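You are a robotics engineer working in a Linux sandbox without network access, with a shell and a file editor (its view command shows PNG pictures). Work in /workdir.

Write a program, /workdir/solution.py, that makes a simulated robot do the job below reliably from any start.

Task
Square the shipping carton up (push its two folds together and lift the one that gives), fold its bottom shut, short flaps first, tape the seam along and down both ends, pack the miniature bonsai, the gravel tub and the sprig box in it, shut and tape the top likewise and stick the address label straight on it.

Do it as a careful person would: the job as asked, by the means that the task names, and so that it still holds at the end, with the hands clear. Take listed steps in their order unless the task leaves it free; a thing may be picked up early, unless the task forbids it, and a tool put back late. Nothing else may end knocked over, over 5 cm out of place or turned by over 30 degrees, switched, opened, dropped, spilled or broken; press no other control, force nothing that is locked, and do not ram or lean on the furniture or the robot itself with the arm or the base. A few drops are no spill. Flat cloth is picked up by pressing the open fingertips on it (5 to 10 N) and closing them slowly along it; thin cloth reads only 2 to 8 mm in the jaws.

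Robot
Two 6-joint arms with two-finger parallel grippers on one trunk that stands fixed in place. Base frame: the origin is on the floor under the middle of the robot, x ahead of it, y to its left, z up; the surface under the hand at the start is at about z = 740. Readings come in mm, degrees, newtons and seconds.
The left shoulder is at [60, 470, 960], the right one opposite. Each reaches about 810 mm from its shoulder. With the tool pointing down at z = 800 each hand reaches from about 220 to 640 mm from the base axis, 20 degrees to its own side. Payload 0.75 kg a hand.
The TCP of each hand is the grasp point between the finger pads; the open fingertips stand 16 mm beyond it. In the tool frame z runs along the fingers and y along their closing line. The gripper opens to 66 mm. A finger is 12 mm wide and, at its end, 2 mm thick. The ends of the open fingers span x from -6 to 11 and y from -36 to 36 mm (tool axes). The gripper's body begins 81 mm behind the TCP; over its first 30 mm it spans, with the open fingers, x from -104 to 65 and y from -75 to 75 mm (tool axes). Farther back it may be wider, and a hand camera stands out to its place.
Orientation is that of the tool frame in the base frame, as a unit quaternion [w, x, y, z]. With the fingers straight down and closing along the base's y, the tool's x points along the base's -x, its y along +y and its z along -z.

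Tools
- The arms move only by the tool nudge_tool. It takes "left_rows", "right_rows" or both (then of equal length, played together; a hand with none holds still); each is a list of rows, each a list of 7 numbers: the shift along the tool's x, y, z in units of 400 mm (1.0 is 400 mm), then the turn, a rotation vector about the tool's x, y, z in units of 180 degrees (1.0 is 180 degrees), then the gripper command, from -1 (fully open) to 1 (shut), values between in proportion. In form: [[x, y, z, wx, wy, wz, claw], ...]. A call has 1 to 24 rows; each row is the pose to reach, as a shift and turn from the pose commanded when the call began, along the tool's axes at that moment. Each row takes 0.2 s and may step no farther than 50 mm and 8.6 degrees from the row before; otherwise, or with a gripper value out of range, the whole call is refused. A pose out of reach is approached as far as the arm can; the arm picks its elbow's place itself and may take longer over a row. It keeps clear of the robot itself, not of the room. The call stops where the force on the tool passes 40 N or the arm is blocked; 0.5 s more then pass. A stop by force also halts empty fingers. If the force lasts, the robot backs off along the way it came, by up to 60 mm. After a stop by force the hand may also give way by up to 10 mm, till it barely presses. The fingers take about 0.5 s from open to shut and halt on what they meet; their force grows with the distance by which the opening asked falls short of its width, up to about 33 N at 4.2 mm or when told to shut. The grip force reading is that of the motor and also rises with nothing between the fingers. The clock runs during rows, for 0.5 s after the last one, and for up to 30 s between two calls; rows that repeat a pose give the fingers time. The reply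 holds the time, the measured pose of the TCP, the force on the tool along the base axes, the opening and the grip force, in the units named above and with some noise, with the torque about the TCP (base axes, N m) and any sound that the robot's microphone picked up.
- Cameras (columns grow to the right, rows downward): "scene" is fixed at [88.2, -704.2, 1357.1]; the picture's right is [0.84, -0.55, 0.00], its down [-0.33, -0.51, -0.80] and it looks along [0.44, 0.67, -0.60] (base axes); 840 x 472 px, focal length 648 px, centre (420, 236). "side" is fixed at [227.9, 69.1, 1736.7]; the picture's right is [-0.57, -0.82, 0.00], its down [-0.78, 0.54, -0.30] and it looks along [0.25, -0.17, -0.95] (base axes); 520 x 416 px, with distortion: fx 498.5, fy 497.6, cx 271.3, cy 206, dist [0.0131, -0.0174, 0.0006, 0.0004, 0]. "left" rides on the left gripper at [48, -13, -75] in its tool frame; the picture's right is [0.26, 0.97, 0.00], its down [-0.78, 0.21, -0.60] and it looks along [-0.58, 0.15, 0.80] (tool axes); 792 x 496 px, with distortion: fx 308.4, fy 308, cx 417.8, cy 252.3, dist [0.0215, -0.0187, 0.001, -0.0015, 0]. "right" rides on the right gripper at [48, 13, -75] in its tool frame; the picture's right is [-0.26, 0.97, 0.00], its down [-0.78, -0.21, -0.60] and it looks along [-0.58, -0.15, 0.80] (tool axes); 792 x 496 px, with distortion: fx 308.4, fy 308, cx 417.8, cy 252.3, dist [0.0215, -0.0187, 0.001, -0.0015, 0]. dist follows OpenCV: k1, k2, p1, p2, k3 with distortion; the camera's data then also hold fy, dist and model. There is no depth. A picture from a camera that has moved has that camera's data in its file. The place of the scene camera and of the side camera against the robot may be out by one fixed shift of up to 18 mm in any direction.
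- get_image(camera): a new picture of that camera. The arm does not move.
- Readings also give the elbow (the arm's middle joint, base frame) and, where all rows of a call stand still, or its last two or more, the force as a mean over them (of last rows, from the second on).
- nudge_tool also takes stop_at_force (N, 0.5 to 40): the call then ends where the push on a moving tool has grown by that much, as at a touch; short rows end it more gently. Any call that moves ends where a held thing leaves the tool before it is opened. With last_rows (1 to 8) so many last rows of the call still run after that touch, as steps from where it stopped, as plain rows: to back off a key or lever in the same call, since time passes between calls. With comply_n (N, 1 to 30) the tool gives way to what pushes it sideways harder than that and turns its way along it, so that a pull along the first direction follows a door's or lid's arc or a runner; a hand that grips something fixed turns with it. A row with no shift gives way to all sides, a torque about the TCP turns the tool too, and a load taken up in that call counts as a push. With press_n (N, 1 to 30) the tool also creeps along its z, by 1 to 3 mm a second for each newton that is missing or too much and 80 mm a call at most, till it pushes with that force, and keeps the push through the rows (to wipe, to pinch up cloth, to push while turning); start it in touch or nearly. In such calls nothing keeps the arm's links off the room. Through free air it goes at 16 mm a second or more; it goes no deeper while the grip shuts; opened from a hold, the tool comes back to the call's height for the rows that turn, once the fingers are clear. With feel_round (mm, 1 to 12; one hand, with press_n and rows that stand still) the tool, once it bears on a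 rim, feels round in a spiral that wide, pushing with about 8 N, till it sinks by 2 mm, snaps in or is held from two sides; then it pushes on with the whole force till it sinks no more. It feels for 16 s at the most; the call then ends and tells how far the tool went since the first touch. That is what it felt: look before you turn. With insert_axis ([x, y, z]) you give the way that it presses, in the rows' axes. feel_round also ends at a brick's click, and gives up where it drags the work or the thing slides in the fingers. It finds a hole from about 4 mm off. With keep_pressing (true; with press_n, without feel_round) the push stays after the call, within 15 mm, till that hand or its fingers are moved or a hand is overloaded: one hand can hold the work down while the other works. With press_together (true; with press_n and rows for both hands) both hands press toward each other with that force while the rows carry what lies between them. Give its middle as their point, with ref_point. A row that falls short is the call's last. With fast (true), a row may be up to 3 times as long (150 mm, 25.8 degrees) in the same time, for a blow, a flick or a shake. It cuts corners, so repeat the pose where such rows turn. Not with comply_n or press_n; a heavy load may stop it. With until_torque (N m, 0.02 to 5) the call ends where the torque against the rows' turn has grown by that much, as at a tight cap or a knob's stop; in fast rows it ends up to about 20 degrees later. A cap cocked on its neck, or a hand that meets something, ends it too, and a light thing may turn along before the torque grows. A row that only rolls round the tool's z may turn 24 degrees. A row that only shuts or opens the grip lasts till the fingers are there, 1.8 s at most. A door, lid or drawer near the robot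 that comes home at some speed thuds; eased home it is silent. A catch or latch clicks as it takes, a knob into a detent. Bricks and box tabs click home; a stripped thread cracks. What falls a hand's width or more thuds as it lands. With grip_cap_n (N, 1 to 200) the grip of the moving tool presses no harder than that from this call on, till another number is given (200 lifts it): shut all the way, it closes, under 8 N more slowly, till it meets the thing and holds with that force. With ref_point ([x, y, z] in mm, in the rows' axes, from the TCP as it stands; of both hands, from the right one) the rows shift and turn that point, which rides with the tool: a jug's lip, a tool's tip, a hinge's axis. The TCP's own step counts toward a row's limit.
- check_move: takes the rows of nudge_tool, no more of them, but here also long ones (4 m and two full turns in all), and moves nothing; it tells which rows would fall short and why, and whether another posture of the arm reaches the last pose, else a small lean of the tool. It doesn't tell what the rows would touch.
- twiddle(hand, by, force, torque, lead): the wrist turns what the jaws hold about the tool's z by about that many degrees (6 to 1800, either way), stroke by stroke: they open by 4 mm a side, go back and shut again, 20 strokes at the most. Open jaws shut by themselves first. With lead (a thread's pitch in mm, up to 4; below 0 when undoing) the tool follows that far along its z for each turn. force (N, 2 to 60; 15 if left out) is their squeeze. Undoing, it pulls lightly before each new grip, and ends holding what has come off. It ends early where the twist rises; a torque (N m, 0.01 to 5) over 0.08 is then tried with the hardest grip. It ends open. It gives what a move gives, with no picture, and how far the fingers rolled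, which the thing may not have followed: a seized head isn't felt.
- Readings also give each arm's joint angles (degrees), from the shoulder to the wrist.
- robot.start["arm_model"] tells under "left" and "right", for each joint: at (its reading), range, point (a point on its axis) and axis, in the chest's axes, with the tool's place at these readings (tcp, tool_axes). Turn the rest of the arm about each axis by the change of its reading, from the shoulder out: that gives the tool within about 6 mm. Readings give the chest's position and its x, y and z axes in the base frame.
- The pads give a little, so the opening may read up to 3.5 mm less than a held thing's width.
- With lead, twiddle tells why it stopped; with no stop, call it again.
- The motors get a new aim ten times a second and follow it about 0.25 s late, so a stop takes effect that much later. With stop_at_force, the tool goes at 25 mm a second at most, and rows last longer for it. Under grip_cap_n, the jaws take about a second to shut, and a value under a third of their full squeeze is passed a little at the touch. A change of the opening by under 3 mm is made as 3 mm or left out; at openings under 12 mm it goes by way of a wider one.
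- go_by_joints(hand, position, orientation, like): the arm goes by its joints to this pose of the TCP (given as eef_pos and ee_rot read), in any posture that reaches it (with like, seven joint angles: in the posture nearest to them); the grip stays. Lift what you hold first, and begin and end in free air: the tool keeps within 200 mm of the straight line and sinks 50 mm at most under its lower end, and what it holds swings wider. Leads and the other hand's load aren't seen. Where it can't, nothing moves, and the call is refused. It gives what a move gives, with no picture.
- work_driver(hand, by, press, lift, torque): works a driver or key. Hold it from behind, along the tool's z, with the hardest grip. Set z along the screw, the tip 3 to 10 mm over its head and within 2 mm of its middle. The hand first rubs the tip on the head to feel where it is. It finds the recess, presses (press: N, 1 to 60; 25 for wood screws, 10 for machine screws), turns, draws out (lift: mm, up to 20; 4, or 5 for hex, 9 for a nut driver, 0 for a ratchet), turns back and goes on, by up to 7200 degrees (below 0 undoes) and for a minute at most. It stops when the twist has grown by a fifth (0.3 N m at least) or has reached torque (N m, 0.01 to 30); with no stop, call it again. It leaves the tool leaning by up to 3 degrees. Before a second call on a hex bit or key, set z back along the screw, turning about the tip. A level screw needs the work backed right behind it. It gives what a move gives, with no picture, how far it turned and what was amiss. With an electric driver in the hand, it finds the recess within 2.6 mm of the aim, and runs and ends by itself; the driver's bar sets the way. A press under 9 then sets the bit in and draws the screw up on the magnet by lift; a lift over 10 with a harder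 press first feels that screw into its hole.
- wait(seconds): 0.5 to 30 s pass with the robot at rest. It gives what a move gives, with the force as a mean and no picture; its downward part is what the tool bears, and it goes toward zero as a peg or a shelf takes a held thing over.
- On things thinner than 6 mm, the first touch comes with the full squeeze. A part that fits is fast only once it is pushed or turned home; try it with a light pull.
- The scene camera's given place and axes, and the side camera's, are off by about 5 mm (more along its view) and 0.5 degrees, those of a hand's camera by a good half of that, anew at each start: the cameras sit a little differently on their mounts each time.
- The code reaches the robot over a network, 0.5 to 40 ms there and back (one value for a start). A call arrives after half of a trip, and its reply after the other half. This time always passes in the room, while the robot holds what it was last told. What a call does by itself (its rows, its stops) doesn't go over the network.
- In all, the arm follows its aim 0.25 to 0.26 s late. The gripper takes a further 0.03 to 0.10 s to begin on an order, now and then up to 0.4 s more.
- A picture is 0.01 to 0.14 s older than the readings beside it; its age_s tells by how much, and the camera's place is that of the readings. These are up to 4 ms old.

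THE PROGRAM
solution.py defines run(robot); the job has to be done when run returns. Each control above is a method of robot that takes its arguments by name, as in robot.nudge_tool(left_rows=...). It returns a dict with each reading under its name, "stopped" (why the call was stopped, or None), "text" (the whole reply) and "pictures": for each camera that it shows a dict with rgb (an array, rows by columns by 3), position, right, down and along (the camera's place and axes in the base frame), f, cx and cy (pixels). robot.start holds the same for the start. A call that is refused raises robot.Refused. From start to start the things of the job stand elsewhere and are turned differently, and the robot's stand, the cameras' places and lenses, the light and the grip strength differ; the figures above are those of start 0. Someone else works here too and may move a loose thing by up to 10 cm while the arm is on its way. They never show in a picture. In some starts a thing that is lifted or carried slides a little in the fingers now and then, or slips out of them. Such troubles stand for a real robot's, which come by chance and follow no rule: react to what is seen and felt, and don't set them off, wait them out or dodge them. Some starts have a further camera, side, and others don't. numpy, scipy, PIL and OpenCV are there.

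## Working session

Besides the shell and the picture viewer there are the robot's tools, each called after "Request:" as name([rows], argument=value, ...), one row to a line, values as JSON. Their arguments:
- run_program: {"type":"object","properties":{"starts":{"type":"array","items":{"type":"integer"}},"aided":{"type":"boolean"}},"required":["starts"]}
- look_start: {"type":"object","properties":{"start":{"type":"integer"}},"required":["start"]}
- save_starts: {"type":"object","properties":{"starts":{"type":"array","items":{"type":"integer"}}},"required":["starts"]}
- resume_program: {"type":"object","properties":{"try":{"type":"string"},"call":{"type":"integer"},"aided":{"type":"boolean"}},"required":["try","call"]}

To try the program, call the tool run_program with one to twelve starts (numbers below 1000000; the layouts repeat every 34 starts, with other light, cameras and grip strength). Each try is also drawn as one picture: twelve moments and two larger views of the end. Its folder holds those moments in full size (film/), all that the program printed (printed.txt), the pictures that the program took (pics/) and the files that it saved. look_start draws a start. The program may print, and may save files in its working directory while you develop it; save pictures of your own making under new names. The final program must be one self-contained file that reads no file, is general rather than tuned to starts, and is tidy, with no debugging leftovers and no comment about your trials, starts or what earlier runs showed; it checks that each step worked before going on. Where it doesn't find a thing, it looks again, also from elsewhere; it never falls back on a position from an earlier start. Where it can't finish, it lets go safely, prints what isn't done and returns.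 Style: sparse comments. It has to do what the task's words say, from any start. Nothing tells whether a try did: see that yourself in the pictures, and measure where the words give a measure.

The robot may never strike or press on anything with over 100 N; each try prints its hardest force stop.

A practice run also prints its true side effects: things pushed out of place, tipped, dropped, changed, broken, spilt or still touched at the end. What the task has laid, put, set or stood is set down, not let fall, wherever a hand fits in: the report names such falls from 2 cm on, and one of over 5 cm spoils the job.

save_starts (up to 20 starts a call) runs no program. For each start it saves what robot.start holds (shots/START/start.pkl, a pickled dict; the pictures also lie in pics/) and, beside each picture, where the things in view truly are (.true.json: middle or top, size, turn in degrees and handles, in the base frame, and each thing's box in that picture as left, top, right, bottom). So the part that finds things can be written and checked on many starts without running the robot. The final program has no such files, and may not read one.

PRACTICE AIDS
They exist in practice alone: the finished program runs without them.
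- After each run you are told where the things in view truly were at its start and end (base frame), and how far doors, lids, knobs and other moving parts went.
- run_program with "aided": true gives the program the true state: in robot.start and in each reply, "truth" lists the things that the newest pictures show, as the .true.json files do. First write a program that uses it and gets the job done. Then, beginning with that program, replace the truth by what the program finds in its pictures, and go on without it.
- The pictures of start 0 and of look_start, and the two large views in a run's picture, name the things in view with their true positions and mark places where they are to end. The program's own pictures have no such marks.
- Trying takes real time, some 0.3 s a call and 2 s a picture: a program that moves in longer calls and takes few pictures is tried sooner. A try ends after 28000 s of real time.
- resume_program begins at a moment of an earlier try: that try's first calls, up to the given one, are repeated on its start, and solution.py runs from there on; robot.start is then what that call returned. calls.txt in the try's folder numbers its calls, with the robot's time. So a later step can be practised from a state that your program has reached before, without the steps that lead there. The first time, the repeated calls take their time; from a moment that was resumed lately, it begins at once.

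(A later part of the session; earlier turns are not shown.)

Request:
run_program(starts=[308,309,310,311,312,313,314,315,316,317,318,319])

```text
start 308: the program ran to its end; ended at 1316 s after 1048 calls; force stops 0; side effects: none; picture: runs/147_start308/film.png
truly, at the start (base frame, mm): shipping carton middle [450.0, -105.0, 742.0], turned -90.0 degrees; miniature bonsai middle [560.0, 51.0, 783.0], turned 41.0 degrees; shipping carton inside top [400.0, -105.0, 818.0], turned -90.0 degrees; gravel tub middle [445.0, 232.0, 771.0], turned -13.0 degrees; sprig box middle [323.0, 105.0, 757.0], turned -154.0 degrees; address label middle [555.0, 170.0, 815.0], turned -90.0 degrees; shipping carton left bottom flap middle [360.0, -70.0, 748.0], turned to 0.0 degrees (shut 90.0, open 0.0); shipping carton front bottom flap middle [356.0, -105.0, 742.0], turned to 0.0 degrees (shut 90.0, open 0.0); shipping carton back bottom flap middle [356.0, -255.0, 751.0], turned to 0.0 degrees (shut 90.0, open 0.0); shipping carton left wall middle [450.0, -70.0, 748.0], turned to 2.0 degrees (shut 90.0, open 0.0); shipping carton back wall middle [450.0, -255.0, 751.0], turned to 178.0 degrees (shut 90.0, open 0.0); shipping carton right bottom flap middle [360.0, -290.0, 744.0], turned to -0.0 degrees (shut 90.0, open 0.0); shipping carton right wall middle [450.0, -290.0, 744.0], turned to 2.0 degrees (shut 90.0, open 0.0); shipping carton left top flap middle [540.0, -70.0, 748.0], turned to 0.0 degrees (shut 90.0, open 0.0); shipping carton front top flap middle [544.0, -105.0, 742.0], turned to 0.0 degrees (shut 90.0, open 0.0); shipping carton back top flap middle [544.0, -255.0, 751.0], turned to 0.0 degrees (shut 90.0, open 0.0)
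truly, at the end (base frame, mm): shipping carton middle [430.0, -119.0, 797.0], turned -50.0 degrees; miniature bonsai middle [383.0, -178.0, 788.0], turned -113.0 degrees; shipping carton inside top [372.0, -169.0, 748.0], turned -50.0 degrees; gravel tub middle [426.0, -227.0, 778.0], turned 146.0 degrees; address label middle [355.0, -181.0, 855.0], turned -140.0 degrees; shipping carton right top flap middle [419.0, -226.0, 849.0], turned to 90.0 degrees (shut 90.0, open 0.0); shipping carton back top flap middle [343.0, -194.0, 853.0], turned to 90.3 degrees (shut 90.0, open 0.0); shipping carton back wall middle [313.0, -219.0, 797.0], turned to 90.6 degrees (shut 90.0, open 0.0); shipping carton right wall middle [444.0, -255.0, 797.0], turned to 89.4 degrees (shut 90.0, open 0.0); red tape gun middle [467.0, -506.0, 769.0], turned 10.0 degrees; shipping carton front top flap middle [401.0, -144.0, 853.0], turned to 90.2 degrees (shut 90.0, open 0.0); shipping carton left top flap middle [325.0, -113.0, 849.0], turned to 90.0 degrees (shut 90.0, open 0.0); shipping carton back bottom flap middle [343.0, -194.0, 742.0], turned to 90.0 degrees (shut 90.0, open 0.0); shipping carton front bottom flap middle [401.0, -144.0, 742.0], turned to 90.0 degrees (shut 90.0, open 0.0); shipping carton left wall middle [300.0, -84.0, 797.0], turned to 89.4 degrees (shut 90.0, open 0.0); shipping carton left bottom flap middle [325.0, -113.0, 745.0], turned to 89.7 degrees (shut 90.0, open 0.0)
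truly, parts that move: shipping carton left bottom flap turns from 90 (shut) to 0 (open) degrees: 0 at the start, 0 to 141.5 on the way, 89.7 at the end; shipping carton front bottom flap turns from 90 (shut) to 0 (open) degrees: 0 at the start, -4.2 to 90.3 on the way, 90 at the end; shipping carton back bottom flap turns from 90 (shut) to 0 (open) degrees: 0 at the start, -6.3 to 90.3 on the way, 90 at the end; shipping carton left wall turns from 90 (shut) to 0 (open) degrees: 2 at the start, 2 to 135 on the way, 89.4 at the end; shipping carton back wall turns from 90 (shut) to 0 (open) degrees: 178 at the start, 45 to 178 on the way, 90.6 at the end; shipping carton right bottom flap turns from 90 (shut) to 0 (open) degrees: -0 at the start, -3.9 to 141.3 on the way, 89.7 at the end; shipping carton right wall turns from 90 (shut) to 0 (open) degrees: 2 at the start, 2 to 135 on the way, 89.4 at the end; shipping carton left top flap turns from 90 (shut) to 0 (open) degrees: 0 at the start, 0 to 141.1 on the way, 90 at the end
The carton is packed, taped and labelled.

start 309: the program ran to its end; ended at 1306 s after 1067 calls; force stops 0; side effects: none; picture: runs/147_start309/film.png
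truly, at the start (base frame, mm): shipping carton middle [404.0, -180.0, 742.0], turned -64.0 degrees; miniature bonsai middle [388.0, 240.0, 783.0], turned -116.0 degrees; shipping carton inside top [359.0, -202.0, 818.0], turned -64.0 degrees; gravel tub middle [504.0, 5.0, 771.0], turned 164.0 degrees; sprig box middle [349.0, 27.0, 757.0], turned -28.0 degrees; address label middle [603.0, 113.0, 815.0], turned -83.0 degrees; shipping carton left bottom flap middle [308.0, -188.0, 748.0], turned to 0.0 degrees (shut 90.0, open 0.0); shipping carton left wall middle [388.0, -149.0, 748.0], turned to 2.0 degrees (shut 90.0, open 0.0); shipping carton front bottom flap middle [319.0, -221.0, 742.0], turned to 0.0 degrees (shut 90.0, open 0.0); shipping carton left top flap middle [469.0, -109.0, 748.0], turned to 0.0 degrees (shut 90.0, open 0.0); shipping carton back bottom flap middle [385.0, -356.0, 751.0], turned to 0.0 degrees (shut 90.0, open 0.0); shipping carton back wall middle [470.0, -315.0, 751.0], turned to 178.0 degrees (shut 90.0, open 0.0); shipping carton front top flap middle [488.0, -139.0, 742.0], turned to 0.0 degrees (shut 90.0, open 0.0); label feeder middle [629.0, 116.0, 777.0], turned -83.0 degrees; shipping carton back top flap middle [554.0, -274.0, 751.0], turned to 0.0 degrees (shut 90.0, open 0.0)
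truly, at the end (base frame, mm): miniature bonsai middle [388.0, -183.0, 786.0], turned 51.0 degrees; shipping carton inside top [378.0, -177.0, 748.0], turned -49.0 degrees; gravel tub middle [431.0, -236.0, 778.0], turned -64.0 degrees; sprig box middle [336.0, -132.0, 765.0], turned -52.0 degrees; address label middle [368.0, -196.0, 855.0], turned -139.0 degrees; shipping carton right top flap middle [427.0, -233.0, 849.0], turned to 89.9 degrees (shut 90.0, open 0.0); shipping carton back top flap middle [349.0, -203.0, 853.0], turned to 90.3 degrees (shut 90.0, open 0.0); shipping carton back wall middle [321.0, -228.0, 797.0], turned to 90.3 degrees (shut 90.0, open 0.0); shipping carton right wall middle [452.0, -262.0, 797.0], turned to 89.7 degrees (shut 90.0, open 0.0); shipping carton front top flap middle [407.0, -152.0, 853.0], turned to 90.2 degrees (shut 90.0, open 0.0); shipping carton left top flap middle [330.0, -122.0, 849.0], turned to 90.0 degrees (shut 90.0, open 0.0); red tape gun middle [474.0, -580.0, 769.0], turned -11.0 degrees; shipping carton back bottom flap middle [349.0, -203.0, 742.0], turned to 90.0 degrees (shut 90.0, open 0.0); shipping carton left wall middle [305.0, -93.0, 797.0], turned to 89.7 degrees (shut 90.0, open 0.0); shipping carton left bottom flap middle [330.0, -122.0, 745.0], turned to 89.7 degrees (shut 90.0, open 0.0)
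truly, parts that move: shipping carton left bottom flap turns from 90 (shut) to 0 (open) degrees: 0 at the start, 0 to 141.6 on the way, 89.7 at the end; shipping carton left wall turns from 90 (shut) to 0 (open) degrees: 2 at the start, 2 to 135 on the way, 89.7 at the end; shipping carton front bottom flap turns from 90 (shut) to 0 (open) degrees: 0 at the start, -4.4 to 90.3 on the way, 90 at the end; shipping carton left top flap turns from 90 (shut) to 0 (open) degrees: 0 at the start, 0 to 141.7 on the way, 90 at the end; shipping carton back bottom flap turns from 90 (shut) to 0 (open) degrees: 0 at the start, -4.3 to 90.3 on the way, 90 at the end; shipping carton back wall turns from 90 (shut) to 0 (open) degrees: 178 at the start, 45 to 178 on the way, 90.3 at the end; shipping carton front top flap turns from 90 (shut) to 0 (open) degrees: 0 at the start, -45.6 to 90.3 on the way, 90.2 at the end; shipping carton back top flap turns from 90 (shut) to 0 (open) degrees: 0 at the start, -45.5 to 90.3 on the way, 90.3 at the end
The carton is packed, taped and labelled.

start 310: the program ran to its end; ended at 1275 s after 1017 calls; force stops 0; side effects: none; picture: runs/147_start310/film.png
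truly, at the start (base frame, mm): shipping carton middle [409.0, -143.0, 742.0], turned -81.0 degrees; miniature bonsai middle [468.0, 251.0, 783.0], turned 105.0 degrees; shipping carton inside top [360.0, -150.0, 818.0], turned -81.0 degrees; gravel tub middle [618.0, 220.0, 771.0], turned 66.0 degrees; sprig box middle [481.0, 154.0, 757.0], turned -13.0 degrees; address label middle [660.0, 108.0, 815.0], turned -91.0 degrees; shipping carton left wall middle [404.0, -108.0, 748.0], turned to 2.0 degrees (shut 90.0, open 0.0); shipping carton back wall middle [432.0, -291.0, 751.0], turned to 178.0 degrees (shut 90.0, open 0.0); shipping carton front bottom flap middle [316.0, -157.0, 742.0], turned to 0.0 degrees (shut 90.0, open 0.0); shipping carton left bottom flap middle [315.0, -122.0, 748.0], turned to 0.0 degrees (shut 90.0, open 0.0); shipping carton back bottom flap middle [339.0, -305.0, 751.0], turned to 0.0 degrees (shut 90.0, open 0.0); shipping carton front top flap middle [502.0, -129.0, 742.0], turned to 0.0 degrees (shut 90.0, open 0.0); shipping carton left top flap middle [493.0, -95.0, 748.0], turned to 0.0 degrees (shut 90.0, open 0.0); shipping carton right wall middle [437.0, -326.0, 744.0], turned to 2.0 degrees (shut 90.0, open 0.0); shipping carton back top flap middle [524.0, -277.0, 751.0], turned to 0.0 degrees (shut 90.0, open 0.0); shipping carton right bottom flap middle [348.0, -339.0, 744.0], turned to -0.0 degrees (shut 90.0, open 0.0)
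truly, at the end (base frame, mm): miniature bonsai middle [387.0, -173.0, 788.0], turned -92.0 degrees; shipping carton inside top [373.0, -161.0, 748.0], turned -47.0 degrees; gravel tub middle [432.0, -222.0, 778.0], turned -173.0 degrees; sprig box middle [331.0, -115.0, 765.0], turned -47.0 degrees; address label middle [361.0, -179.0, 855.0], turned -139.0 degrees; shipping carton right top flap middle [424.0, -216.0, 849.0], turned to 90.0 degrees (shut 90.0, open 0.0); shipping carton back top flap middle [346.0, -189.0, 853.0], turned to 90.3 degrees (shut 90.0, open 0.0); shipping carton back wall middle [318.0, -215.0, 797.0], turned to 90.6 degrees (shut 90.0, open 0.0); shipping carton right wall middle [450.0, -244.0, 797.0], turned to 89.4 degrees (shut 90.0, open 0.0); shipping carton front top flap middle [401.0, -135.0, 853.0], turned to 90.2 degrees (shut 90.0, open 0.0); red tape gun middle [511.0, -493.0, 769.0], turned -4.0 degrees; shipping carton left top flap middle [324.0, -108.0, 849.0], turned to 90.0 degrees (shut 90.0, open 0.0); shipping carton back bottom flap middle [346.0, -189.0, 742.0], turned to 90.0 degrees (shut 90.0, open 0.0); shipping carton front bottom flap middle [401.0, -135.0, 742.0], turned to 90.0 degrees (shut 90.0, open 0.0); shipping carton left wall middle [297.0, -80.0, 797.0], turned to 89.4 degrees (shut 90.0, open 0.0); shipping carton left bottom flap middle [324.0, -108.0, 745.0], turned to 89.7 degrees (shut 90.0, open 0.0)
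truly, parts that move: shipping carton left wall turns from 90 (shut) to 0 (open) degrees: 2 at the start, 2 to 135 on the way, 89.4 at the end; shipping carton back wall turns from 90 (shut) to 0 (open) degrees: 178 at the start, 45 to 178 on the way, 90.6 at the end; shipping carton front bottom flap turns from 90 (shut) to 0 (open) degrees: 0 at the start, -4.4 to 90.3 on the way, 90 at the end; shipping carton left bottom flap turns from 90 (shut) to 0 (open) degrees: 0 at the start, 0 to 141.5 on the way, 89.7 at the end; shipping carton back bottom flap turns from 90 (shut) to 0 (open) degrees: 0 at the start, -3.7 to 90.3 on the way, 90 at the end; shipping carton front top flap turns from 90 (shut) to 0 (open) degrees: 0 at the start, -44.9 to 90.3 on the way, 90.2 at the end; shipping carton left top flap turns from 90 (shut) to 0 (open) degrees: 0 at the start, 0 to 141.2 on the way, 90 at the end; shipping carton right wall turns from 90 (shut) to 0 (open) degrees: 2 at the start, 2 to 135 on the way, 89.4 at the end
The carton is packed, taped and labelled.

start 311: the program ran to its end; ended at 1284 s after 1056 calls; force stops 0; side effects: none; picture: runs/147_start311/film.png
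truly, at the start (base frame, mm): shipping carton middle [497.0, -161.0, 742.0], turned -99.0 degrees; miniature bonsai middle [454.0, 189.0, 783.0], turned 51.0 degrees; shipping carton inside top [448.0, -153.0, 818.0], turned -99.0 degrees; gravel tub middle [326.0, 96.0, 771.0], turned 68.0 degrees; sprig box middle [446.0, 62.0, 757.0], turned 128.0 degrees; address label middle [578.0, 71.0, 815.0], turned -73.0 degrees; shipping carton back bottom flap middle [381.0, -294.0, 751.0], turned to 0.0 degrees (shut 90.0, open 0.0); shipping carton front bottom flap middle [404.0, -146.0, 742.0], turned to 0.0 degrees (shut 90.0, open 0.0); shipping carton left bottom flap middle [414.0, -112.0, 748.0], turned to 0.0 degrees (shut 90.0, open 0.0); shipping carton right bottom flap middle [379.0, -330.0, 744.0], turned to -0.0 degrees (shut 90.0, open 0.0); shipping carton back wall middle [473.0, -309.0, 751.0], turned to 178.0 degrees (shut 90.0, open 0.0); shipping carton left wall middle [503.0, -127.0, 748.0], turned to 2.0 degrees (shut 90.0, open 0.0); shipping carton right wall middle [468.0, -344.0, 744.0], turned to 2.0 degrees (shut 90.0, open 0.0); shipping carton back top flap middle [566.0, -324.0, 751.0], turned to 0.0 degrees (shut 90.0, open 0.0); shipping carton front top flap middle [590.0, -176.0, 742.0], turned to 0.0 degrees (shut 90.0, open 0.0); shipping carton left top flap middle [591.0, -141.0, 748.0], turned to 0.0 degrees (shut 90.0, open 0.0)
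truly, at the end (base frame, mm): miniature bonsai middle [383.0, -180.0, 788.0], turned -133.0 degrees; shipping carton inside top [373.0, -167.0, 748.0], turned -49.0 degrees; gravel tub middle [426.0, -226.0, 778.0], turned -178.0 degrees; sprig box middle [334.0, -124.0, 765.0], turned 132.0 degrees; address label middle [360.0, -183.0, 855.0], turned -139.0 degrees; shipping carton right top flap middle [421.0, -223.0, 849.0], turned to 90.0 degrees (shut 90.0, open 0.0); shipping carton back top flap middle [344.0, -193.0, 853.0], turned to 90.3 degrees (shut 90.0, open 0.0); shipping carton back wall middle [316.0, -219.0, 797.0], turned to 90.5 degrees (shut 90.0, open 0.0); shipping carton right wall middle [447.0, -252.0, 797.0], turned to 89.5 degrees (shut 90.0, open 0.0); red tape gun middle [445.0, -511.0, 769.0], turned 0.0 degrees; shipping carton front top flap middle [402.0, -142.0, 853.0], turned to 90.2 degrees (shut 90.0, open 0.0); shipping carton left top flap middle [325.0, -112.0, 849.0], turned to 90.0 degrees (shut 90.0, open 0.0); shipping carton back bottom flap middle [344.0, -193.0, 742.0], turned to 90.0 degrees (shut 90.0, open 0.0); shipping carton front bottom flap middle [402.0, -142.0, 742.0], turned to 90.0 degrees (shut 90.0, open 0.0); shipping carton left wall middle [300.0, -83.0, 797.0], turned to 89.5 degrees (shut 90.0, open 0.0); shipping carton left bottom flap middle [325.0, -112.0, 745.0], turned to 89.7 degrees (shut 90.0, open 0.0)
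truly, parts that move: shipping carton back bottom flap turns from 90 (shut) to 0 (open) degrees: 0 at the start, -5.3 to 90.3 on the way, 90 at the end; shipping carton front bottom flap turns from 90 (shut) to 0 (open) degrees: 0 at the start, -4.9 to 90.3 on the way, 90 at the end; shipping carton left bottom flap turns from 90 (shut) to 0 (open) degrees: 0 at the start, 0 to 141.2 on the way, 89.7 at the end; shipping carton right bottom flap turns from 90 (shut) to 0 (open) degrees: -0 at the start, -3.1 to 141.7 on the way, 89.7 at the end; shipping carton back wall turns from 90 (shut) to 0 (open) degrees: 178 at the start, 45 to 178 on the way, 90.5 at the end; shipping carton left wall turns from 90 (shut) to 0 (open) degrees: 2 at the start, 2 to 135 on the way, 89.5 at the end; shipping carton right wall turns from 90 (shut) to 0 (open) degrees: 2 at the start, 2 to 135 on the way, 89.5 at the end; shipping carton back top flap turns from 90 (shut) to 0 (open) degrees: 0 at the start, -45.6 to 90.3 on the way, 90.3 at the end
The carton is packed, taped and labelled.

start 312: the program ran to its end; ended at 1324 s after 1076 calls; force stops 0; side effects: none; picture: runs/147_start312/film.png
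truly, at the start (base frame, mm): shipping carton middle [355.0, -157.0, 742.0], turned -102.0 degrees; miniature bonsai middle [377.0, 239.0, 783.0], turned -178.0 degrees; shipping carton inside top [307.0, -147.0, 818.0], turned -102.0 degrees; gravel tub middle [410.0, 136.0, 771.0], turned -123.0 degrees; sprig box middle [400.0, 27.0, 757.0], turned 110.0 degrees; address label middle [513.0, 216.0, 815.0], turned -109.0 degrees; shipping carton left wall middle [362.0, -123.0, 748.0], turned to 2.0 degrees (shut 90.0, open 0.0); shipping carton left bottom flap middle [274.0, -105.0, 748.0], turned to 0.0 degrees (shut 90.0, open 0.0); shipping carton front bottom flap middle [263.0, -138.0, 742.0], turned to 0.0 degrees (shut 90.0, open 0.0); shipping carton left top flap middle [450.0, -142.0, 748.0], turned to 0.0 degrees (shut 90.0, open 0.0); shipping carton back wall middle [324.0, -304.0, 751.0], turned to 178.0 degrees (shut 90.0, open 0.0); shipping carton front top flap middle [447.0, -177.0, 742.0], turned to 0.0 degrees (shut 90.0, open 0.0); shipping carton back bottom flap middle [233.0, -285.0, 751.0], turned to 0.0 degrees (shut 90.0, open 0.0); shipping carton back top flap middle [416.0, -323.0, 751.0], turned to 0.0 degrees (shut 90.0, open 0.0); label feeder middle [537.0, 207.0, 777.0], turned -109.0 degrees; leaflet middle [713.0, -123.0, 873.0], turned -86.0 degrees
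truly, at the end (base frame, mm): shipping carton middle [437.0, -118.0, 797.0], turned -48.0 degrees; miniature bonsai middle [388.0, -176.0, 786.0], turned -11.0 degrees; shipping carton inside top [380.0, -169.0, 748.0], turned -48.0 degrees; gravel tub middle [431.0, -228.0, 778.0], turned -3.0 degrees; sprig box middle [336.0, -123.0, 765.0], turned 131.0 degrees; address label middle [363.0, -183.0, 855.0], turned -138.0 degrees; shipping carton right top flap middle [429.0, -225.0, 849.0], turned to 90.0 degrees (shut 90.0, open 0.0); shipping carton back top flap middle [352.0, -196.0, 853.0], turned to 90.3 degrees (shut 90.0, open 0.0); shipping carton back wall middle [323.0, -221.0, 797.0], turned to 90.6 degrees (shut 90.0, open 0.0); shipping carton right wall middle [455.0, -253.0, 797.0], turned to 89.4 degrees (shut 90.0, open 0.0); red tape gun middle [473.0, -506.0, 769.0], turned 19.0 degrees; shipping carton front top flap middle [408.0, -143.0, 853.0], turned to 90.2 degrees (shut 90.0, open 0.0); shipping carton left top flap middle [331.0, -114.0, 849.0], turned to 90.0 degrees (shut 90.0, open 0.0); shipping carton back bottom flap middle [352.0, -196.0, 742.0], turned to 90.0 degrees (shut 90.0, open 0.0); label feeder middle [537.0, 207.0, 777.0], turned -109.0 degrees; shipping carton left wall middle [305.0, -86.0, 797.0], turned to 89.4 degrees (shut 90.0, open 0.0)
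truly, parts that move: shipping carton left wall turns from 90 (shut) to 0 (open) degrees: 2 at the start, 2 to 133.6 on the way, 89.4 at the end; shipping carton left bottom flap turns from 90 (shut) to 0 (open) degrees: 0 at the start, 0 to 141 on the way, 89.7 at the end; shipping carton front bottom flap turns from 90 (shut) to 0 (open) degrees: 0 at the start, -3.1 to 90.3 on the way, 90 at the end; shipping carton left top flap turns from 90 (shut) to 0 (open) degrees: 0 at the start, -5.1 to 141.3 on the way, 90 at the end; shipping carton back wall turns from 90 (shut) to 0 (open) degrees: 178 at the start, 46.4 to 178 on the way, 90.6 at the end; shipping carton front top flap turns from 90 (shut) to 0 (open) degrees: 0 at the start, -45 to 90.3 on the way, 90.2 at the end; shipping carton back bottom flap turns from 90 (shut) to 0 (open) degrees: 0 at the start, -4.4 to 90.3 on the way, 90 at the end; shipping carton back top flap turns from 90 (shut) to 0 (open) degrees: 0 at the start, -44.2 to 90.3 on the way, 90.3 at the end
The carton is packed, taped and labelled.

start 313: the program ran to its end; ended at 1314 s after 1048 calls; force stops 0; side effects: none; picture: runs/147_start313/film.png
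truly, at the start (base frame, mm): shipping carton middle [450.0, -55.0, 742.0], turned -90.0 degrees; miniature bonsai middle [456.0, 315.0, 783.0], turned -162.0 degrees; shipping carton inside top [400.0, -55.0, 818.0], turned -90.0 degrees; gravel tub middle [312.0, 283.0, 771.0], turned 174.0 degrees; sprig box middle [315.0, 152.0, 757.0], turned -12.0 degrees; address label middle [555.0, 220.0, 815.0], turned -90.0 degrees; shipping carton left bottom flap middle [360.0, -20.0, 748.0], turned to 0.0 degrees (shut 90.0, open 0.0); shipping carton front bottom flap middle [356.0, -55.0, 742.0], turned to 0.0 degrees (shut 90.0, open 0.0); shipping carton left wall middle [450.0, -20.0, 748.0], turned to 2.0 degrees (shut 90.0, open 0.0); shipping carton back bottom flap middle [356.0, -205.0, 751.0], turned to 0.0 degrees (shut 90.0, open 0.0); shipping carton back wall middle [450.0, -205.0, 751.0], turned to 178.0 degrees (shut 90.0, open 0.0); shipping carton right bottom flap middle [360.0, -240.0, 744.0], turned to -0.0 degrees (shut 90.0, open 0.0); shipping carton left top flap middle [540.0, -20.0, 748.0], turned to 0.0 degrees (shut 90.0, open 0.0); shipping carton right wall middle [450.0, -240.0, 744.0], turned to 2.0 degrees (shut 90.0, open 0.0); shipping carton front top flap middle [544.0, -55.0, 742.0], turned to 0.0 degrees (shut 90.0, open 0.0); shipping carton back top flap middle [544.0, -205.0, 751.0], turned to 0.0 degrees (shut 90.0, open 0.0)
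truly, at the end (base frame, mm): miniature bonsai middle [381.0, -186.0, 786.0], turned -13.0 degrees; shipping carton inside top [376.0, -178.0, 748.0], turned -49.0 degrees; gravel tub middle [429.0, -239.0, 778.0], turned -133.0 degrees; sprig box middle [334.0, -132.0, 765.0], turned -51.0 degrees; address label middle [360.0, -187.0, 855.0], turned -139.0 degrees; shipping carton right top flap middle [424.0, -235.0, 849.0], turned to 90.0 degrees (shut 90.0, open 0.0); shipping carton back top flap middle [347.0, -205.0, 853.0], turned to 90.3 degrees (shut 90.0, open 0.0); shipping carton back wall middle [318.0, -230.0, 797.0], turned to 90.6 degrees (shut 90.0, open 0.0); shipping carton right wall middle [449.0, -264.0, 797.0], turned to 89.4 degrees (shut 90.0, open 0.0); red tape gun middle [469.0, -455.0, 769.0], turned 10.0 degrees; shipping carton front top flap middle [405.0, -153.0, 853.0], turned to 90.2 degrees (shut 90.0, open 0.0); shipping carton left top flap middle [328.0, -123.0, 849.0], turned to 90.0 degrees (shut 90.0, open 0.0); shipping carton back bottom flap middle [347.0, -205.0, 742.0], turned to 90.0 degrees (shut 90.0, open 0.0); shipping carton front bottom flap middle [405.0, -153.0, 742.0], turned to 90.0 degrees (shut 90.0, open 0.0); shipping carton left wall middle [303.0, -94.0, 797.0], turned to 89.4 degrees (shut 90.0, open 0.0); label feeder middle [581.0, 220.0, 777.0], turned -90.0 degrees
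truly, parts that move: shipping carton left bottom flap turns from 90 (shut) to 0 (open) degrees: 0 at the start, 0 to 141.2 on the way, 89.7 at the end; shipping carton front bottom flap turns from 90 (shut) to 0 (open) degrees: 0 at the start, -3.9 to 90.3 on the way, 90 at the end; shipping carton left wall turns from 90 (shut) to 0 (open) degrees: 2 at the start, 2 to 135 on the way, 89.4 at the end; shipping carton back bottom flap turns from 90 (shut) to 0 (open) degrees: 0 at the start, -6 to 90.3 on the way, 90 at the end; shipping carton back wall turns from 90 (shut) to 0 (open) degrees: 178 at the start, 45 to 178 on the way, 90.6 at the end; shipping carton right bottom flap turns from 90 (shut) to 0 (open) degrees: -0 at the start, -1.4 to 141 on the way, 89.7 at the end; shipping carton left top flap turns from 90 (shut) to 0 (open) degrees: 0 at the start, 0 to 141.3 on the way, 90 at the end; shipping carton right wall turns from 90 (shut) to 0 (open) degrees: 2 at the start, 2 to 135 on the way, 89.4 at the end
Trouble in the step "pack the gravel tub": the gravel tub was missed
The carton is packed, taped and labelled.

start 314: the program ran to its end; ended at 1745 s after 1266 calls; force stops 0; side effects: post label is still touched; post label does not stay where it was left; picture: runs/147_start314/film.png
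truly, at the start (base frame, mm): shipping carton middle [420.0, -167.0, 742.0], turned -91.0 degrees; miniature bonsai middle [497.0, 27.0, 783.0], turned -38.0 degrees; shipping carton inside top [371.0, -167.0, 818.0], turned -91.0 degrees; gravel tub middle [311.0, -4.0, 771.0], turned -116.0 degrees; sprig box middle [421.0, 232.0, 757.0], turned 98.0 degrees; address label middle [531.0, 196.0, 815.0], turned -62.0 degrees; shipping carton left bottom flap middle [331.0, -131.0, 748.0], turned to 0.0 degrees (shut 90.0, open 0.0); shipping carton left wall middle [421.0, -132.0, 748.0], turned to 2.0 degrees (shut 90.0, open 0.0); label feeder middle [554.0, 209.0, 777.0], turned -62.0 degrees; shipping carton front bottom flap middle [327.0, -166.0, 742.0], turned to 0.0 degrees (shut 90.0, open 0.0); shipping carton left top flap middle [511.0, -133.0, 748.0], turned to 0.0 degrees (shut 90.0, open 0.0); shipping carton back bottom flap middle [325.0, -316.0, 751.0], turned to 0.0 degrees (shut 90.0, open 0.0); shipping carton back wall middle [419.0, -317.0, 751.0], turned to 178.0 degrees (shut 90.0, open 0.0); shipping carton front top flap middle [514.0, -169.0, 742.0], turned to 0.0 degrees (shut 90.0, open 0.0); shipping carton back top flap middle [513.0, -318.0, 751.0], turned to 0.0 degrees (shut 90.0, open 0.0)
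truly, at the end (base frame, mm): shipping carton middle [430.0, -120.0, 797.0], turned -50.0 degrees; miniature bonsai middle [378.0, -178.0, 786.0], turned 145.0 degrees; shipping carton inside top [371.0, -169.0, 748.0], turned -50.0 degrees; gravel tub middle [423.0, -229.0, 778.0], turned 33.0 degrees; sprig box middle [330.0, -125.0, 765.0], turned 129.0 degrees; address label middle [354.0, 457.0, 977.0], turned -166.0 degrees; shipping carton right top flap middle [419.0, -226.0, 849.0], turned to 89.9 degrees (shut 90.0, open 0.0); shipping carton back top flap middle [342.0, -195.0, 853.0], turned to 90.2 degrees (shut 90.0, open 0.0); shipping carton back wall middle [313.0, -220.0, 797.0], turned to 90.6 degrees (shut 90.0, open 0.0); shipping carton right wall middle [444.0, -255.0, 797.0], turned to 89.4 degrees (shut 90.0, open 0.0); shipping carton front top flap middle [401.0, -144.0, 853.0], turned to 90.2 degrees (shut 90.0, open 0.0); shipping carton left top flap middle [324.0, -113.0, 849.0], turned to 89.9 degrees (shut 90.0, open 0.0); shipping carton back bottom flap middle [342.0, -195.0, 742.0], turned to 90.0 degrees (shut 90.0, open 0.0); label feeder middle [554.0, 209.0, 777.0], turned -62.0 degrees; shipping carton front bottom flap middle [401.0, -144.0, 742.0], turned to 90.0 degrees (shut 90.0, open 0.0); shipping carton left wall middle [299.0, -84.0, 797.0], turned to 89.4 degrees (shut 90.0, open 0.0)
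truly, parts that move: shipping carton left bottom flap turns from 90 (shut) to 0 (open) degrees: 0 at the start, 0 to 141.6 on the way, 89.7 at the end; shipping carton left wall turns from 90 (shut) to 0 (open) degrees: 2 at the start, 2 to 134.9 on the way, 89.4 at the end; shipping carton front bottom flap turns from 90 (shut) to 0 (open) degrees: 0 at the start, -2.4 to 90.3 on the way, 90 at the end; shipping carton left top flap turns from 90 (shut) to 0 (open) degrees: 0 at the start, 0 to 140.8 on the way, 89.9 at the end; shipping carton back bottom flap turns from 90 (shut) to 0 (open) degrees: 0 at the start, -6 to 90.3 on the way, 90 at the end; shipping carton back wall turns from 90 (shut) to 0 (open) degrees: 178 at the start, 45.1 to 178 on the way, 90.6 at the end; shipping carton front top flap turns from 90 (shut) to 0 (open) degrees: 0 at the start, -44.6 to 90.3 on the way, 90.2 at the end; shipping carton back top flap turns from 90 (shut) to 0 (open) degrees: 0 at the start, -45.5 to 90.3 on the way, 90.2 at the end
Trouble in the step "pack the gravel tub": the gravel tub was missed
Trouble in the step "stick the label on": the label is not in the hand
Trouble in the step "stick the label on": the label was not found
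Trouble in the step "stick the label on": the label was not found
Trouble in the step "stick the label on": the label was not found
Trouble in the step "stick the label on": the label was not found
Trouble in the step "stick the label on": the label was not found
Not done: stick the label on

start 315: the program ran to its end; ended at 1325 s after 1052 calls; force stops 0; side effects: none; picture: runs/147_start315/film.png
truly, at the start (base frame, mm): shipping carton middle [361.0, -144.0, 742.0], turned -88.0 degrees; miniature bonsai middle [442.0, 59.0, 783.0], turned 154.0 degrees; shipping carton inside top [311.0, -145.0, 818.0], turned -88.0 degrees; gravel tub middle [336.0, 252.0, 771.0], turned -30.0 degrees; sprig box middle [340.0, 126.0, 757.0], turned -158.0 degrees; address label middle [506.0, 202.0, 815.0], turned -100.0 degrees; label feeder middle [531.0, 197.0, 777.0], turned -100.0 degrees; shipping carton back wall middle [366.0, -293.0, 751.0], turned to 178.0 degrees (shut 90.0, open 0.0); shipping carton left wall middle [360.0, -109.0, 748.0], turned to 2.0 degrees (shut 90.0, open 0.0); shipping carton front top flap middle [455.0, -140.0, 742.0], turned to 0.0 degrees (shut 90.0, open 0.0); shipping carton left top flap middle [450.0, -105.0, 748.0], turned to 0.0 degrees (shut 90.0, open 0.0); shipping carton back top flap middle [460.0, -290.0, 751.0], turned to 0.0 degrees (shut 90.0, open 0.0); shipping carton front bottom flap middle [267.0, -147.0, 742.0], turned to 0.0 degrees (shut 90.0, open 0.0); shipping carton left bottom flap middle [270.0, -112.0, 748.0], turned to 0.0 degrees (shut 90.0, open 0.0); shipping carton back bottom flap middle [273.0, -297.0, 751.0], turned to 0.0 degrees (shut 90.0, open 0.0); red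 tape gun middle [511.0, -498.0, 769.0], turned 8.0 degrees
truly, at the end (base frame, mm): shipping carton middle [438.0, -117.0, 797.0], turned -49.0 degrees; miniature bonsai middle [392.0, -177.0, 788.0], turned -21.0 degrees; shipping carton inside top [380.0, -167.0, 748.0], turned -49.0 degrees; gravel tub middle [435.0, -223.0, 778.0], turned 143.0 degrees; sprig box middle [338.0, -122.0, 765.0], turned 128.0 degrees; address label middle [363.0, -179.0, 855.0], turned -139.0 degrees; shipping carton right top flap middle [429.0, -223.0, 849.0], turned to 90.0 degrees (shut 90.0, open 0.0); shipping carton back top flap middle [352.0, -193.0, 853.0], turned to 90.3 degrees (shut 90.0, open 0.0); shipping carton back wall middle [323.0, -219.0, 797.0], turned to 90.6 degrees (shut 90.0, open 0.0); shipping carton right wall middle [454.0, -252.0, 797.0], turned to 89.4 degrees (shut 90.0, open 0.0); shipping carton front top flap middle [409.0, -142.0, 853.0], turned to 90.2 degrees (shut 90.0, open 0.0); red tape gun middle [514.0, -500.0, 769.0], turned 7.0 degrees; shipping carton left top flap middle [332.0, -112.0, 849.0], turned to 90.0 degrees (shut 90.0, open 0.0); shipping carton back bottom flap middle [352.0, -193.0, 742.0], turned to 90.0 degrees (shut 90.0, open 0.0); label feeder middle [531.0, 197.0, 777.0], turned -100.0 degrees; shipping carton front bottom flap middle [409.0, -142.0, 742.0], turned to 90.0 degrees (shut 90.0, open 0.0)
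truly, parts that move: shipping carton back wall turns from 90 (shut) to 0 (open) degrees: 178 at the start, 46.3 to 178 on the way, 90.6 at the end; shipping carton left wall turns from 90 (shut) to 0 (open) degrees: 2 at the start, 2 to 133.7 on the way, 89.4 at the end; shipping carton front top flap turns from 90 (shut) to 0 (open) degrees: 0 at the start, -45.2 to 90.3 on the way, 90.2 at the end; shipping carton left top flap turns from 90 (shut) to 0 (open) degrees: 0 at the start, 0 to 140.9 on the way, 90 at the end; shipping carton back top flap turns from 90 (shut) to 0 (open) degrees: 0 at the start, -45 to 90.3 on the way, 90.3 at the end; shipping carton front bottom flap turns from 90 (shut) to 0 (open) degrees: 0 at the start, -3.5 to 90.3 on the way, 90 at the end; shipping carton left bottom flap turns from 90 (shut) to 0 (open) degrees: 0 at the start, 0 to 140.9 on the way, 89.7 at the end; shipping carton back bottom flap turns from 90 (shut) to 0 (open) degrees: 0 at the start, -5.9 to 90.3 on the way, 90 at the end
Trouble in the step "make room for the carton": the bonsai has slid down in the fingers
The carton is packed, taped and labelled.

start 316: the program ran to its end; ended at 1443 s after 1126 calls; force stops 0; side effects: none; picture: runs/147_start316/film.png
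truly, at the start (base frame, mm): shipping carton middle [461.0, -112.0, 742.0], turned -60.0 degrees; miniature bonsai middle [484.0, 84.0, 783.0], turned 89.0 degrees; shipping carton inside top [418.0, -136.0, 818.0], turned -60.0 degrees; gravel tub middle [493.0, 175.0, 771.0], turned 119.0 degrees; sprig box middle [388.0, 175.0, 757.0], turned -105.0 degrees; address label middle [647.0, 114.0, 815.0], turned -65.0 degrees; shipping carton front bottom flap middle [380.0, -158.0, 742.0], turned to 0.0 degrees (shut 90.0, open 0.0); shipping carton left bottom flap middle [366.0, -126.0, 748.0], turned to 0.0 degrees (shut 90.0, open 0.0); shipping carton back bottom flap middle [454.0, -289.0, 751.0], turned to 0.0 degrees (shut 90.0, open 0.0); shipping carton left wall middle [444.0, -81.0, 748.0], turned to 2.0 degrees (shut 90.0, open 0.0); shipping carton back wall middle [535.0, -242.0, 751.0], turned to 178.0 degrees (shut 90.0, open 0.0); shipping carton front top flap middle [543.0, -66.0, 742.0], turned to 0.0 degrees (shut 90.0, open 0.0); shipping carton left top flap middle [522.0, -37.0, 748.0], turned to 0.0 degrees (shut 90.0, open 0.0); shipping carton back top flap middle [617.0, -196.0, 751.0], turned to 0.0 degrees (shut 90.0, open 0.0); red tape gun middle [539.0, -494.0, 769.0], turned 6.0 degrees
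truly, at the end (base frame, mm): shipping carton middle [440.0, -114.0, 797.0], turned -49.0 degrees; miniature bonsai middle [389.0, -171.0, 786.0], turned -94.0 degrees; shipping carton inside top [382.0, -165.0, 748.0], turned -49.0 degrees; gravel tub middle [435.0, -222.0, 778.0], turned -115.0 degrees; sprig box middle [340.0, -116.0, 765.0], turned 131.0 degrees; address label middle [366.0, -179.0, 855.0], turned -139.0 degrees; shipping carton right top flap middle [431.0, -221.0, 849.0], turned to 90.0 degrees (shut 90.0, open 0.0); shipping carton back top flap middle [354.0, -191.0, 853.0], turned to 90.3 degrees (shut 90.0, open 0.0); shipping carton back wall middle [325.0, -216.0, 797.0], turned to 90.5 degrees (shut 90.0, open 0.0); shipping carton right wall middle [456.0, -250.0, 797.0], turned to 89.5 degrees (shut 90.0, open 0.0); shipping carton front top flap middle [411.0, -139.0, 853.0], turned to 90.2 degrees (shut 90.0, open 0.0); shipping carton left top flap middle [334.0, -109.0, 849.0], turned to 90.0 degrees (shut 90.0, open 0.0); red tape gun middle [545.0, -496.0, 769.0], turned 5.0 degrees; shipping carton back bottom flap middle [354.0, -191.0, 742.0], turned to 90.0 degrees (shut 90.0, open 0.0); shipping carton front bottom flap middle [411.0, -139.0, 742.0], turned to 90.0 degrees (shut 90.0, open 0.0); shipping carton left wall middle [309.0, -81.0, 797.0], turned to 89.5 degrees (shut 90.0, open 0.0)
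truly, parts that move: shipping carton front bottom flap turns from 90 (shut) to 0 (open) degrees: 0 at the start, -3.2 to 90.3 on the way, 90 at the end; shipping carton left bottom flap turns from 90 (shut) to 0 (open) degrees: 0 at the start, 0 to 141.4 on the way, 89.7 at the end; shipping carton back bottom flap turns from 90 (shut) to 0 (open) degrees: 0 at the start, -6 to 90.3 on the way, 90 at the end; shipping carton left wall turns from 90 (shut) to 0 (open) degrees: 2 at the start, 2 to 134.6 on the way, 89.5 at the end; shipping carton back wall turns from 90 (shut) to 0 (open) degrees: 178 at the start, 45.4 to 178 on the way, 90.5 at the end; shipping carton front top flap turns from 90 (shut) to 0 (open) degrees: 0 at the start, -44.9 to 90.3 on the way, 90.2 at the end; shipping carton left top flap turns from 90 (shut) to 0 (open) degrees: 0 at the start, 0 to 141.5 on the way, 90 at the end; shipping carton back top flap turns from 90 (shut) to 0 (open) degrees: 0 at the start, -44.6 to 90.3 on the way, 90.3 at the end
Trouble in the step "tape the bottom": stopped in row 2 (left hand): the held thing left the tool; the commanded pose is now the measured one
The carton is packed, taped and labelled.

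start 317: the program ran to its end; ended at 1651 s after 1228 calls; force stops 0; side effects: none; picture: runs/147_start317/film.png
truly, at the start (base frame, mm): shipping carton middle [500.0, -5.0, 742.0], turned -90.0 degrees; miniature bonsai middle [369.0, 172.0, 783.0], turned -42.0 degrees; shipping carton inside top [450.0, -5.0, 818.0], turned -90.0 degrees; gravel tub middle [516.0, 314.0, 771.0], turned -155.0 degrees; sprig box middle [372.0, 273.0, 757.0], turned 162.0 degrees; address label middle [605.0, 270.0, 815.0], turned -90.0 degrees; shipping carton back bottom flap middle [406.0, -155.0, 751.0], turned to 0.0 degrees (shut 90.0, open 0.0); shipping carton front bottom flap middle [406.0, -5.0, 742.0], turned to 0.0 degrees (shut 90.0, open 0.0); shipping carton left bottom flap middle [410.0, 30.0, 748.0], turned to 0.0 degrees (shut 90.0, open 0.0); shipping carton right bottom flap middle [410.0, -190.0, 744.0], turned to -0.0 degrees (shut 90.0, open 0.0); shipping carton left wall middle [500.0, 30.0, 748.0], turned to 2.0 degrees (shut 90.0, open 0.0); shipping carton back wall middle [500.0, -155.0, 751.0], turned to 178.0 degrees (shut 90.0, open 0.0); label feeder middle [631.0, 270.0, 777.0], turned -90.0 degrees; shipping carton right wall middle [500.0, -190.0, 744.0], turned to 2.0 degrees (shut 90.0, open 0.0); shipping carton left top flap middle [590.0, 30.0, 748.0], turned to 0.0 degrees (shut 90.0, open 0.0)
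truly, at the end (base frame, mm): shipping carton middle [430.0, -113.0, 797.0], turned -46.0 degrees; miniature bonsai middle [382.0, -175.0, 786.0], turned 118.0 degrees; shipping carton inside top [375.0, -167.0, 748.0], turned -46.0 degrees; gravel tub middle [431.0, -224.0, 778.0], turned -161.0 degrees; sprig box middle [333.0, -124.0, 765.0], turned 134.0 degrees; address label middle [359.0, -182.0, 855.0], turned -137.0 degrees; shipping carton right top flap middle [426.0, -220.0, 849.0], turned to 90.0 degrees (shut 90.0, open 0.0); shipping carton back top flap middle [348.0, -195.0, 853.0], turned to 90.3 degrees (shut 90.0, open 0.0); shipping carton back wall middle [320.0, -221.0, 797.0], turned to 90.6 degrees (shut 90.0, open 0.0); shipping carton right wall middle [453.0, -248.0, 797.0], turned to 89.4 degrees (shut 90.0, open 0.0); shipping carton front top flap middle [402.0, -140.0, 853.0], turned to 90.3 degrees (shut 90.0, open 0.0); red tape gun middle [519.0, -408.0, 769.0], turned 8.0 degrees; shipping carton left top flap middle [324.0, -114.0, 849.0], turned to 90.0 degrees (shut 90.0, open 0.0); shipping carton back bottom flap middle [348.0, -195.0, 742.0], turned to 90.0 degrees (shut 90.0, open 0.0); shipping carton left wall middle [297.0, -87.0, 797.0], turned to 89.4 degrees (shut 90.0, open 0.0); shipping carton front bottom flap middle [402.0, -140.0, 742.0], turned to 90.0 degrees (shut 90.0, open 0.0)
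truly, parts that move: shipping carton back bottom flap turns from 90 (shut) to 0 (open) degrees: 0 at the start, -6.3 to 90.3 on the way, 90 at the end; shipping carton front bottom flap turns from 90 (shut) to 0 (open) degrees: 0 at the start, -2.1 to 90.3 on the way, 90 at the end; shipping carton left bottom flap turns from 90 (shut) to 0 (open) degrees: 0 at the start, 0 to 141.3 on the way, 89.7 at the end; shipping carton right bottom flap turns from 90 (shut) to 0 (open) degrees: -0 at the start, -3.2 to 141.2 on the way, 89.7 at the end; shipping carton left wall turns from 90 (shut) to 0 (open) degrees: 2 at the start, 2 to 134.5 on the way, 89.4 at the end; shipping carton back wall turns from 90 (shut) to 0 (open) degrees: 178 at the start, 45.5 to 178 on the way, 90.6 at the end; shipping carton right wall turns from 90 (shut) to 0 (open) degrees: 2 at the start, 2 to 134.5 on the way, 89.4 at the end; shipping carton left top flap turns from 90 (shut) to 0 (open) degrees: 0 at the start, 0 to 141.5 on the way, 90 at the end
Trouble in the step "tape the bottom": stopped in row 7 (right hand): the held thing left the tool; the commanded pose is now the measured one
Trouble in the step "put the tape gun back": stopped in row 9 (right hand): the held thing left the tool; the commanded pose is now the measured one
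The carton is packed, taped and labelled.

start 318: the program ran to its end; ended at 1368 s after 1125 calls; force stops 0; side effects: none; picture: runs/147_start318/film.png
truly, at the start (base frame, mm): shipping carton middle [382.0, -193.0, 742.0], turned -58.0 degrees; miniature bonsai middle [443.0, 36.0, 783.0], turned -106.0 degrees; shipping carton inside top [340.0, -219.0, 818.0], turned -58.0 degrees; gravel tub middle [455.0, 122.0, 771.0], turned -158.0 degrees; sprig box middle [337.0, 117.0, 757.0], turned -10.0 degrees; address label middle [597.0, 152.0, 815.0], turned -120.0 degrees; shipping carton left bottom flap middle [287.0, -211.0, 748.0], turned to 0.0 degrees (shut 90.0, open 0.0); shipping carton front bottom flap middle [302.0, -243.0, 742.0], turned to 0.0 degrees (shut 90.0, open 0.0); shipping carton left wall middle [364.0, -163.0, 748.0], turned to 2.0 degrees (shut 90.0, open 0.0); shipping carton back bottom flap middle [381.0, -370.0, 751.0], turned to 0.0 degrees (shut 90.0, open 0.0); shipping carton back wall middle [461.0, -321.0, 751.0], turned to 178.0 degrees (shut 90.0, open 0.0); shipping carton left top flap middle [440.0, -116.0, 748.0], turned to 0.0 degrees (shut 90.0, open 0.0); shipping carton front top flap middle [462.0, -144.0, 742.0], turned to 0.0 degrees (shut 90.0, open 0.0); shipping carton back top flap middle [541.0, -271.0, 751.0], turned to 0.0 degrees (shut 90.0, open 0.0); red tape gun middle [468.0, -537.0, 769.0], turned 25.0 degrees; medium roof middle [610.0, 835.0, 749.0], turned -90.0 degrees
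truly, at the end (base frame, mm): shipping carton middle [429.0, -99.0, 797.0], turned -46.0 degrees; miniature bonsai middle [382.0, -158.0, 788.0], turned 82.0 degrees; shipping carton inside top [373.0, -152.0, 748.0], turned -46.0 degrees; gravel tub middle [429.0, -209.0, 778.0], turned -5.0 degrees; sprig box middle [329.0, -106.0, 765.0], turned -48.0 degrees; address label middle [356.0, -166.0, 855.0], turned -136.0 degrees; shipping carton right top flap middle [424.0, -206.0, 849.0], turned to 90.0 degrees (shut 90.0, open 0.0); shipping carton back top flap middle [346.0, -179.0, 853.0], turned to 90.3 degrees (shut 90.0, open 0.0); shipping carton back wall middle [318.0, -206.0, 797.0], turned to 90.4 degrees (shut 90.0, open 0.0); shipping carton right wall middle [450.0, -234.0, 797.0], turned to 89.6 degrees (shut 90.0, open 0.0); red tape gun middle [476.0, -536.0, 769.0], turned 25.0 degrees; shipping carton front top flap middle [401.0, -126.0, 853.0], turned to 90.2 degrees (shut 90.0, open 0.0); shipping carton left top flap middle [323.0, -99.0, 849.0], turned to 90.0 degrees (shut 90.0, open 0.0); shipping carton back bottom flap middle [346.0, -179.0, 742.0], turned to 90.0 degrees (shut 90.0, open 0.0); shipping carton front bottom flap middle [401.0, -126.0, 742.0], turned to 90.0 degrees (shut 90.0, open 0.0); shipping carton left wall middle [296.0, -72.0, 797.0], turned to 89.6 degrees (shut 90.0, open 0.0)
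truly, parts that move: shipping carton left bottom flap turns from 90 (shut) to 0 (open) degrees: 0 at the start, 0 to 141.2 on the way, 89.7 at the end; shipping carton front bottom flap turns from 90 (shut) to 0 (open) degrees: 0 at the start, -2.4 to 90.3 on the way, 90 at the end; shipping carton left wall turns from 90 (shut) to 0 (open) degrees: 2 at the start, 2 to 134.3 on the way, 89.6 at the end; shipping carton back bottom flap turns from 90 (shut) to 0 (open) degrees: 0 at the start, -5 to 90.3 on the way, 90 at the end; shipping carton back wall turns from 90 (shut) to 0 (open) degrees: 178 at the start, 45.7 to 178 on the way, 90.4 at the end; shipping carton left top flap turns from 90 (shut) to 0 (open) degrees: 0 at the start, 0 to 141 on the way, 90 at the end; shipping carton front top flap turns from 90 (shut) to 0 (open) degrees: 0 at the start, -46.1 to 90.3 on the way, 90.2 at the end; shipping carton back top flap turns from 90 (shut) to 0 (open) degrees: 0 at the start, -44.9 to 90.3 on the way, 90.3 at the end
The carton is packed, taped and labelled.

start 319: the program ran to its end; ended at 1326 s after 1093 calls; force stops 0; side effects: none; picture: runs/147_start319/film.png
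truly, at the start (base frame, mm): shipping carton middle [502.0, -24.0, 742.0], turned -97.0 degrees; miniature bonsai middle [481.0, 183.0, 783.0], turned -5.0 degrees; shipping carton inside top [453.0, -19.0, 818.0], turned -97.0 degrees; gravel tub middle [566.0, 172.0, 771.0], turned -169.0 degrees; sprig box middle [383.0, 285.0, 757.0], turned 50.0 degrees; address label middle [536.0, 313.0, 815.0], turned -61.0 degrees; shipping carton back bottom flap middle [391.0, -162.0, 751.0], turned to 0.0 degrees (shut 90.0, open 0.0); shipping carton front bottom flap middle [409.0, -13.0, 742.0], turned to 0.0 degrees (shut 90.0, open 0.0); shipping carton left bottom flap middle [417.0, 21.0, 748.0], turned to 0.0 degrees (shut 90.0, open 0.0); shipping carton back wall middle [485.0, -173.0, 751.0], turned to 178.0 degrees (shut 90.0, open 0.0); shipping carton left wall middle [506.0, 11.0, 748.0], turned to 2.0 degrees (shut 90.0, open 0.0); label feeder middle [559.0, 326.0, 777.0], turned -61.0 degrees; shipping carton back top flap middle [578.0, -184.0, 751.0], turned to 0.0 degrees (shut 90.0, open 0.0); shipping carton front top flap middle [595.0, -35.0, 742.0], turned to 0.0 degrees (shut 90.0, open 0.0); shipping carton left top flap middle [595.0, 0.0, 748.0], turned to 0.0 degrees (shut 90.0, open 0.0)
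truly, at the end (base frame, mm): shipping carton middle [435.0, -113.0, 797.0], turned -47.0 degrees; miniature bonsai middle [386.0, -174.0, 788.0], turned 158.0 degrees; gravel tub middle [433.0, -221.0, 778.0], turned -87.0 degrees; sprig box middle [333.0, -122.0, 765.0], turned -47.0 degrees; address label middle [358.0, -174.0, 855.0], turned -137.0 degrees; shipping carton right top flap middle [430.0, -220.0, 849.0], turned to 90.0 degrees (shut 90.0, open 0.0); shipping carton back top flap middle [352.0, -193.0, 853.0], turned to 90.3 degrees (shut 90.0, open 0.0); shipping carton back wall middle [324.0, -220.0, 797.0], turned to 90.6 degrees (shut 90.0, open 0.0); shipping carton right wall middle [456.0, -247.0, 797.0], turned to 89.4 degrees (shut 90.0, open 0.0); shipping carton front top flap middle [407.0, -139.0, 853.0], turned to 90.3 degrees (shut 90.0, open 0.0); shipping carton left top flap middle [329.0, -113.0, 849.0], turned to 90.0 degrees (shut 90.0, open 0.0); label feeder middle [559.0, 326.0, 777.0], turned -61.0 degrees; shipping carton back bottom flap middle [352.0, -193.0, 742.0], turned to 90.0 degrees (shut 90.0, open 0.0); red tape gun middle [593.0, -400.0, 769.0], turned 0.0 degrees; shipping carton left wall middle [302.0, -85.0, 797.0], turned to 89.4 degrees (shut 90.0, open 0.0); shipping carton front bottom flap middle [407.0, -139.0, 742.0], turned to 90.0 degrees (shut 90.0, open 0.0)
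truly, parts that move: shipping carton back bottom flap turns from 90 (shut) to 0 (open) degrees: 0 at the start, -6.2 to 90.3 on the way, 90 at the end; shipping carton front bottom flap turns from 90 (shut) to 0 (open) degrees: 0 at the start, -4.4 to 90.3 on the way, 90 at the end; shipping carton left bottom flap turns from 90 (shut) to 0 (open) degrees: 0 at the start, 0 to 141 on the way, 89.7 at the end; shipping carton back wall turns from 90 (shut) to 0 (open) degrees: 178 at the start, 45 to 178 on the way, 90.6 at the end; shipping carton left wall turns from 90 (shut) to 0 (open) degrees: 2 at the start, 2 to 135 on the way, 89.4 at the end; shipping carton back top flap turns from 90 (shut) to 0 (open) degrees: 0 at the start, -45.9 to 90.3 on the way, 90.3 at the end; shipping carton front top flap turns from 90 (shut) to 0 (open) degrees: 0 at the start, -44.4 to 90.3 on the way, 90.3 at the end; shipping carton left top flap turns from 90 (shut) to 0 (open) degrees: 0 at the start, -0.7 to 141.2 on the way, 90 at the end
The carton is packed, taped and labelled.
```

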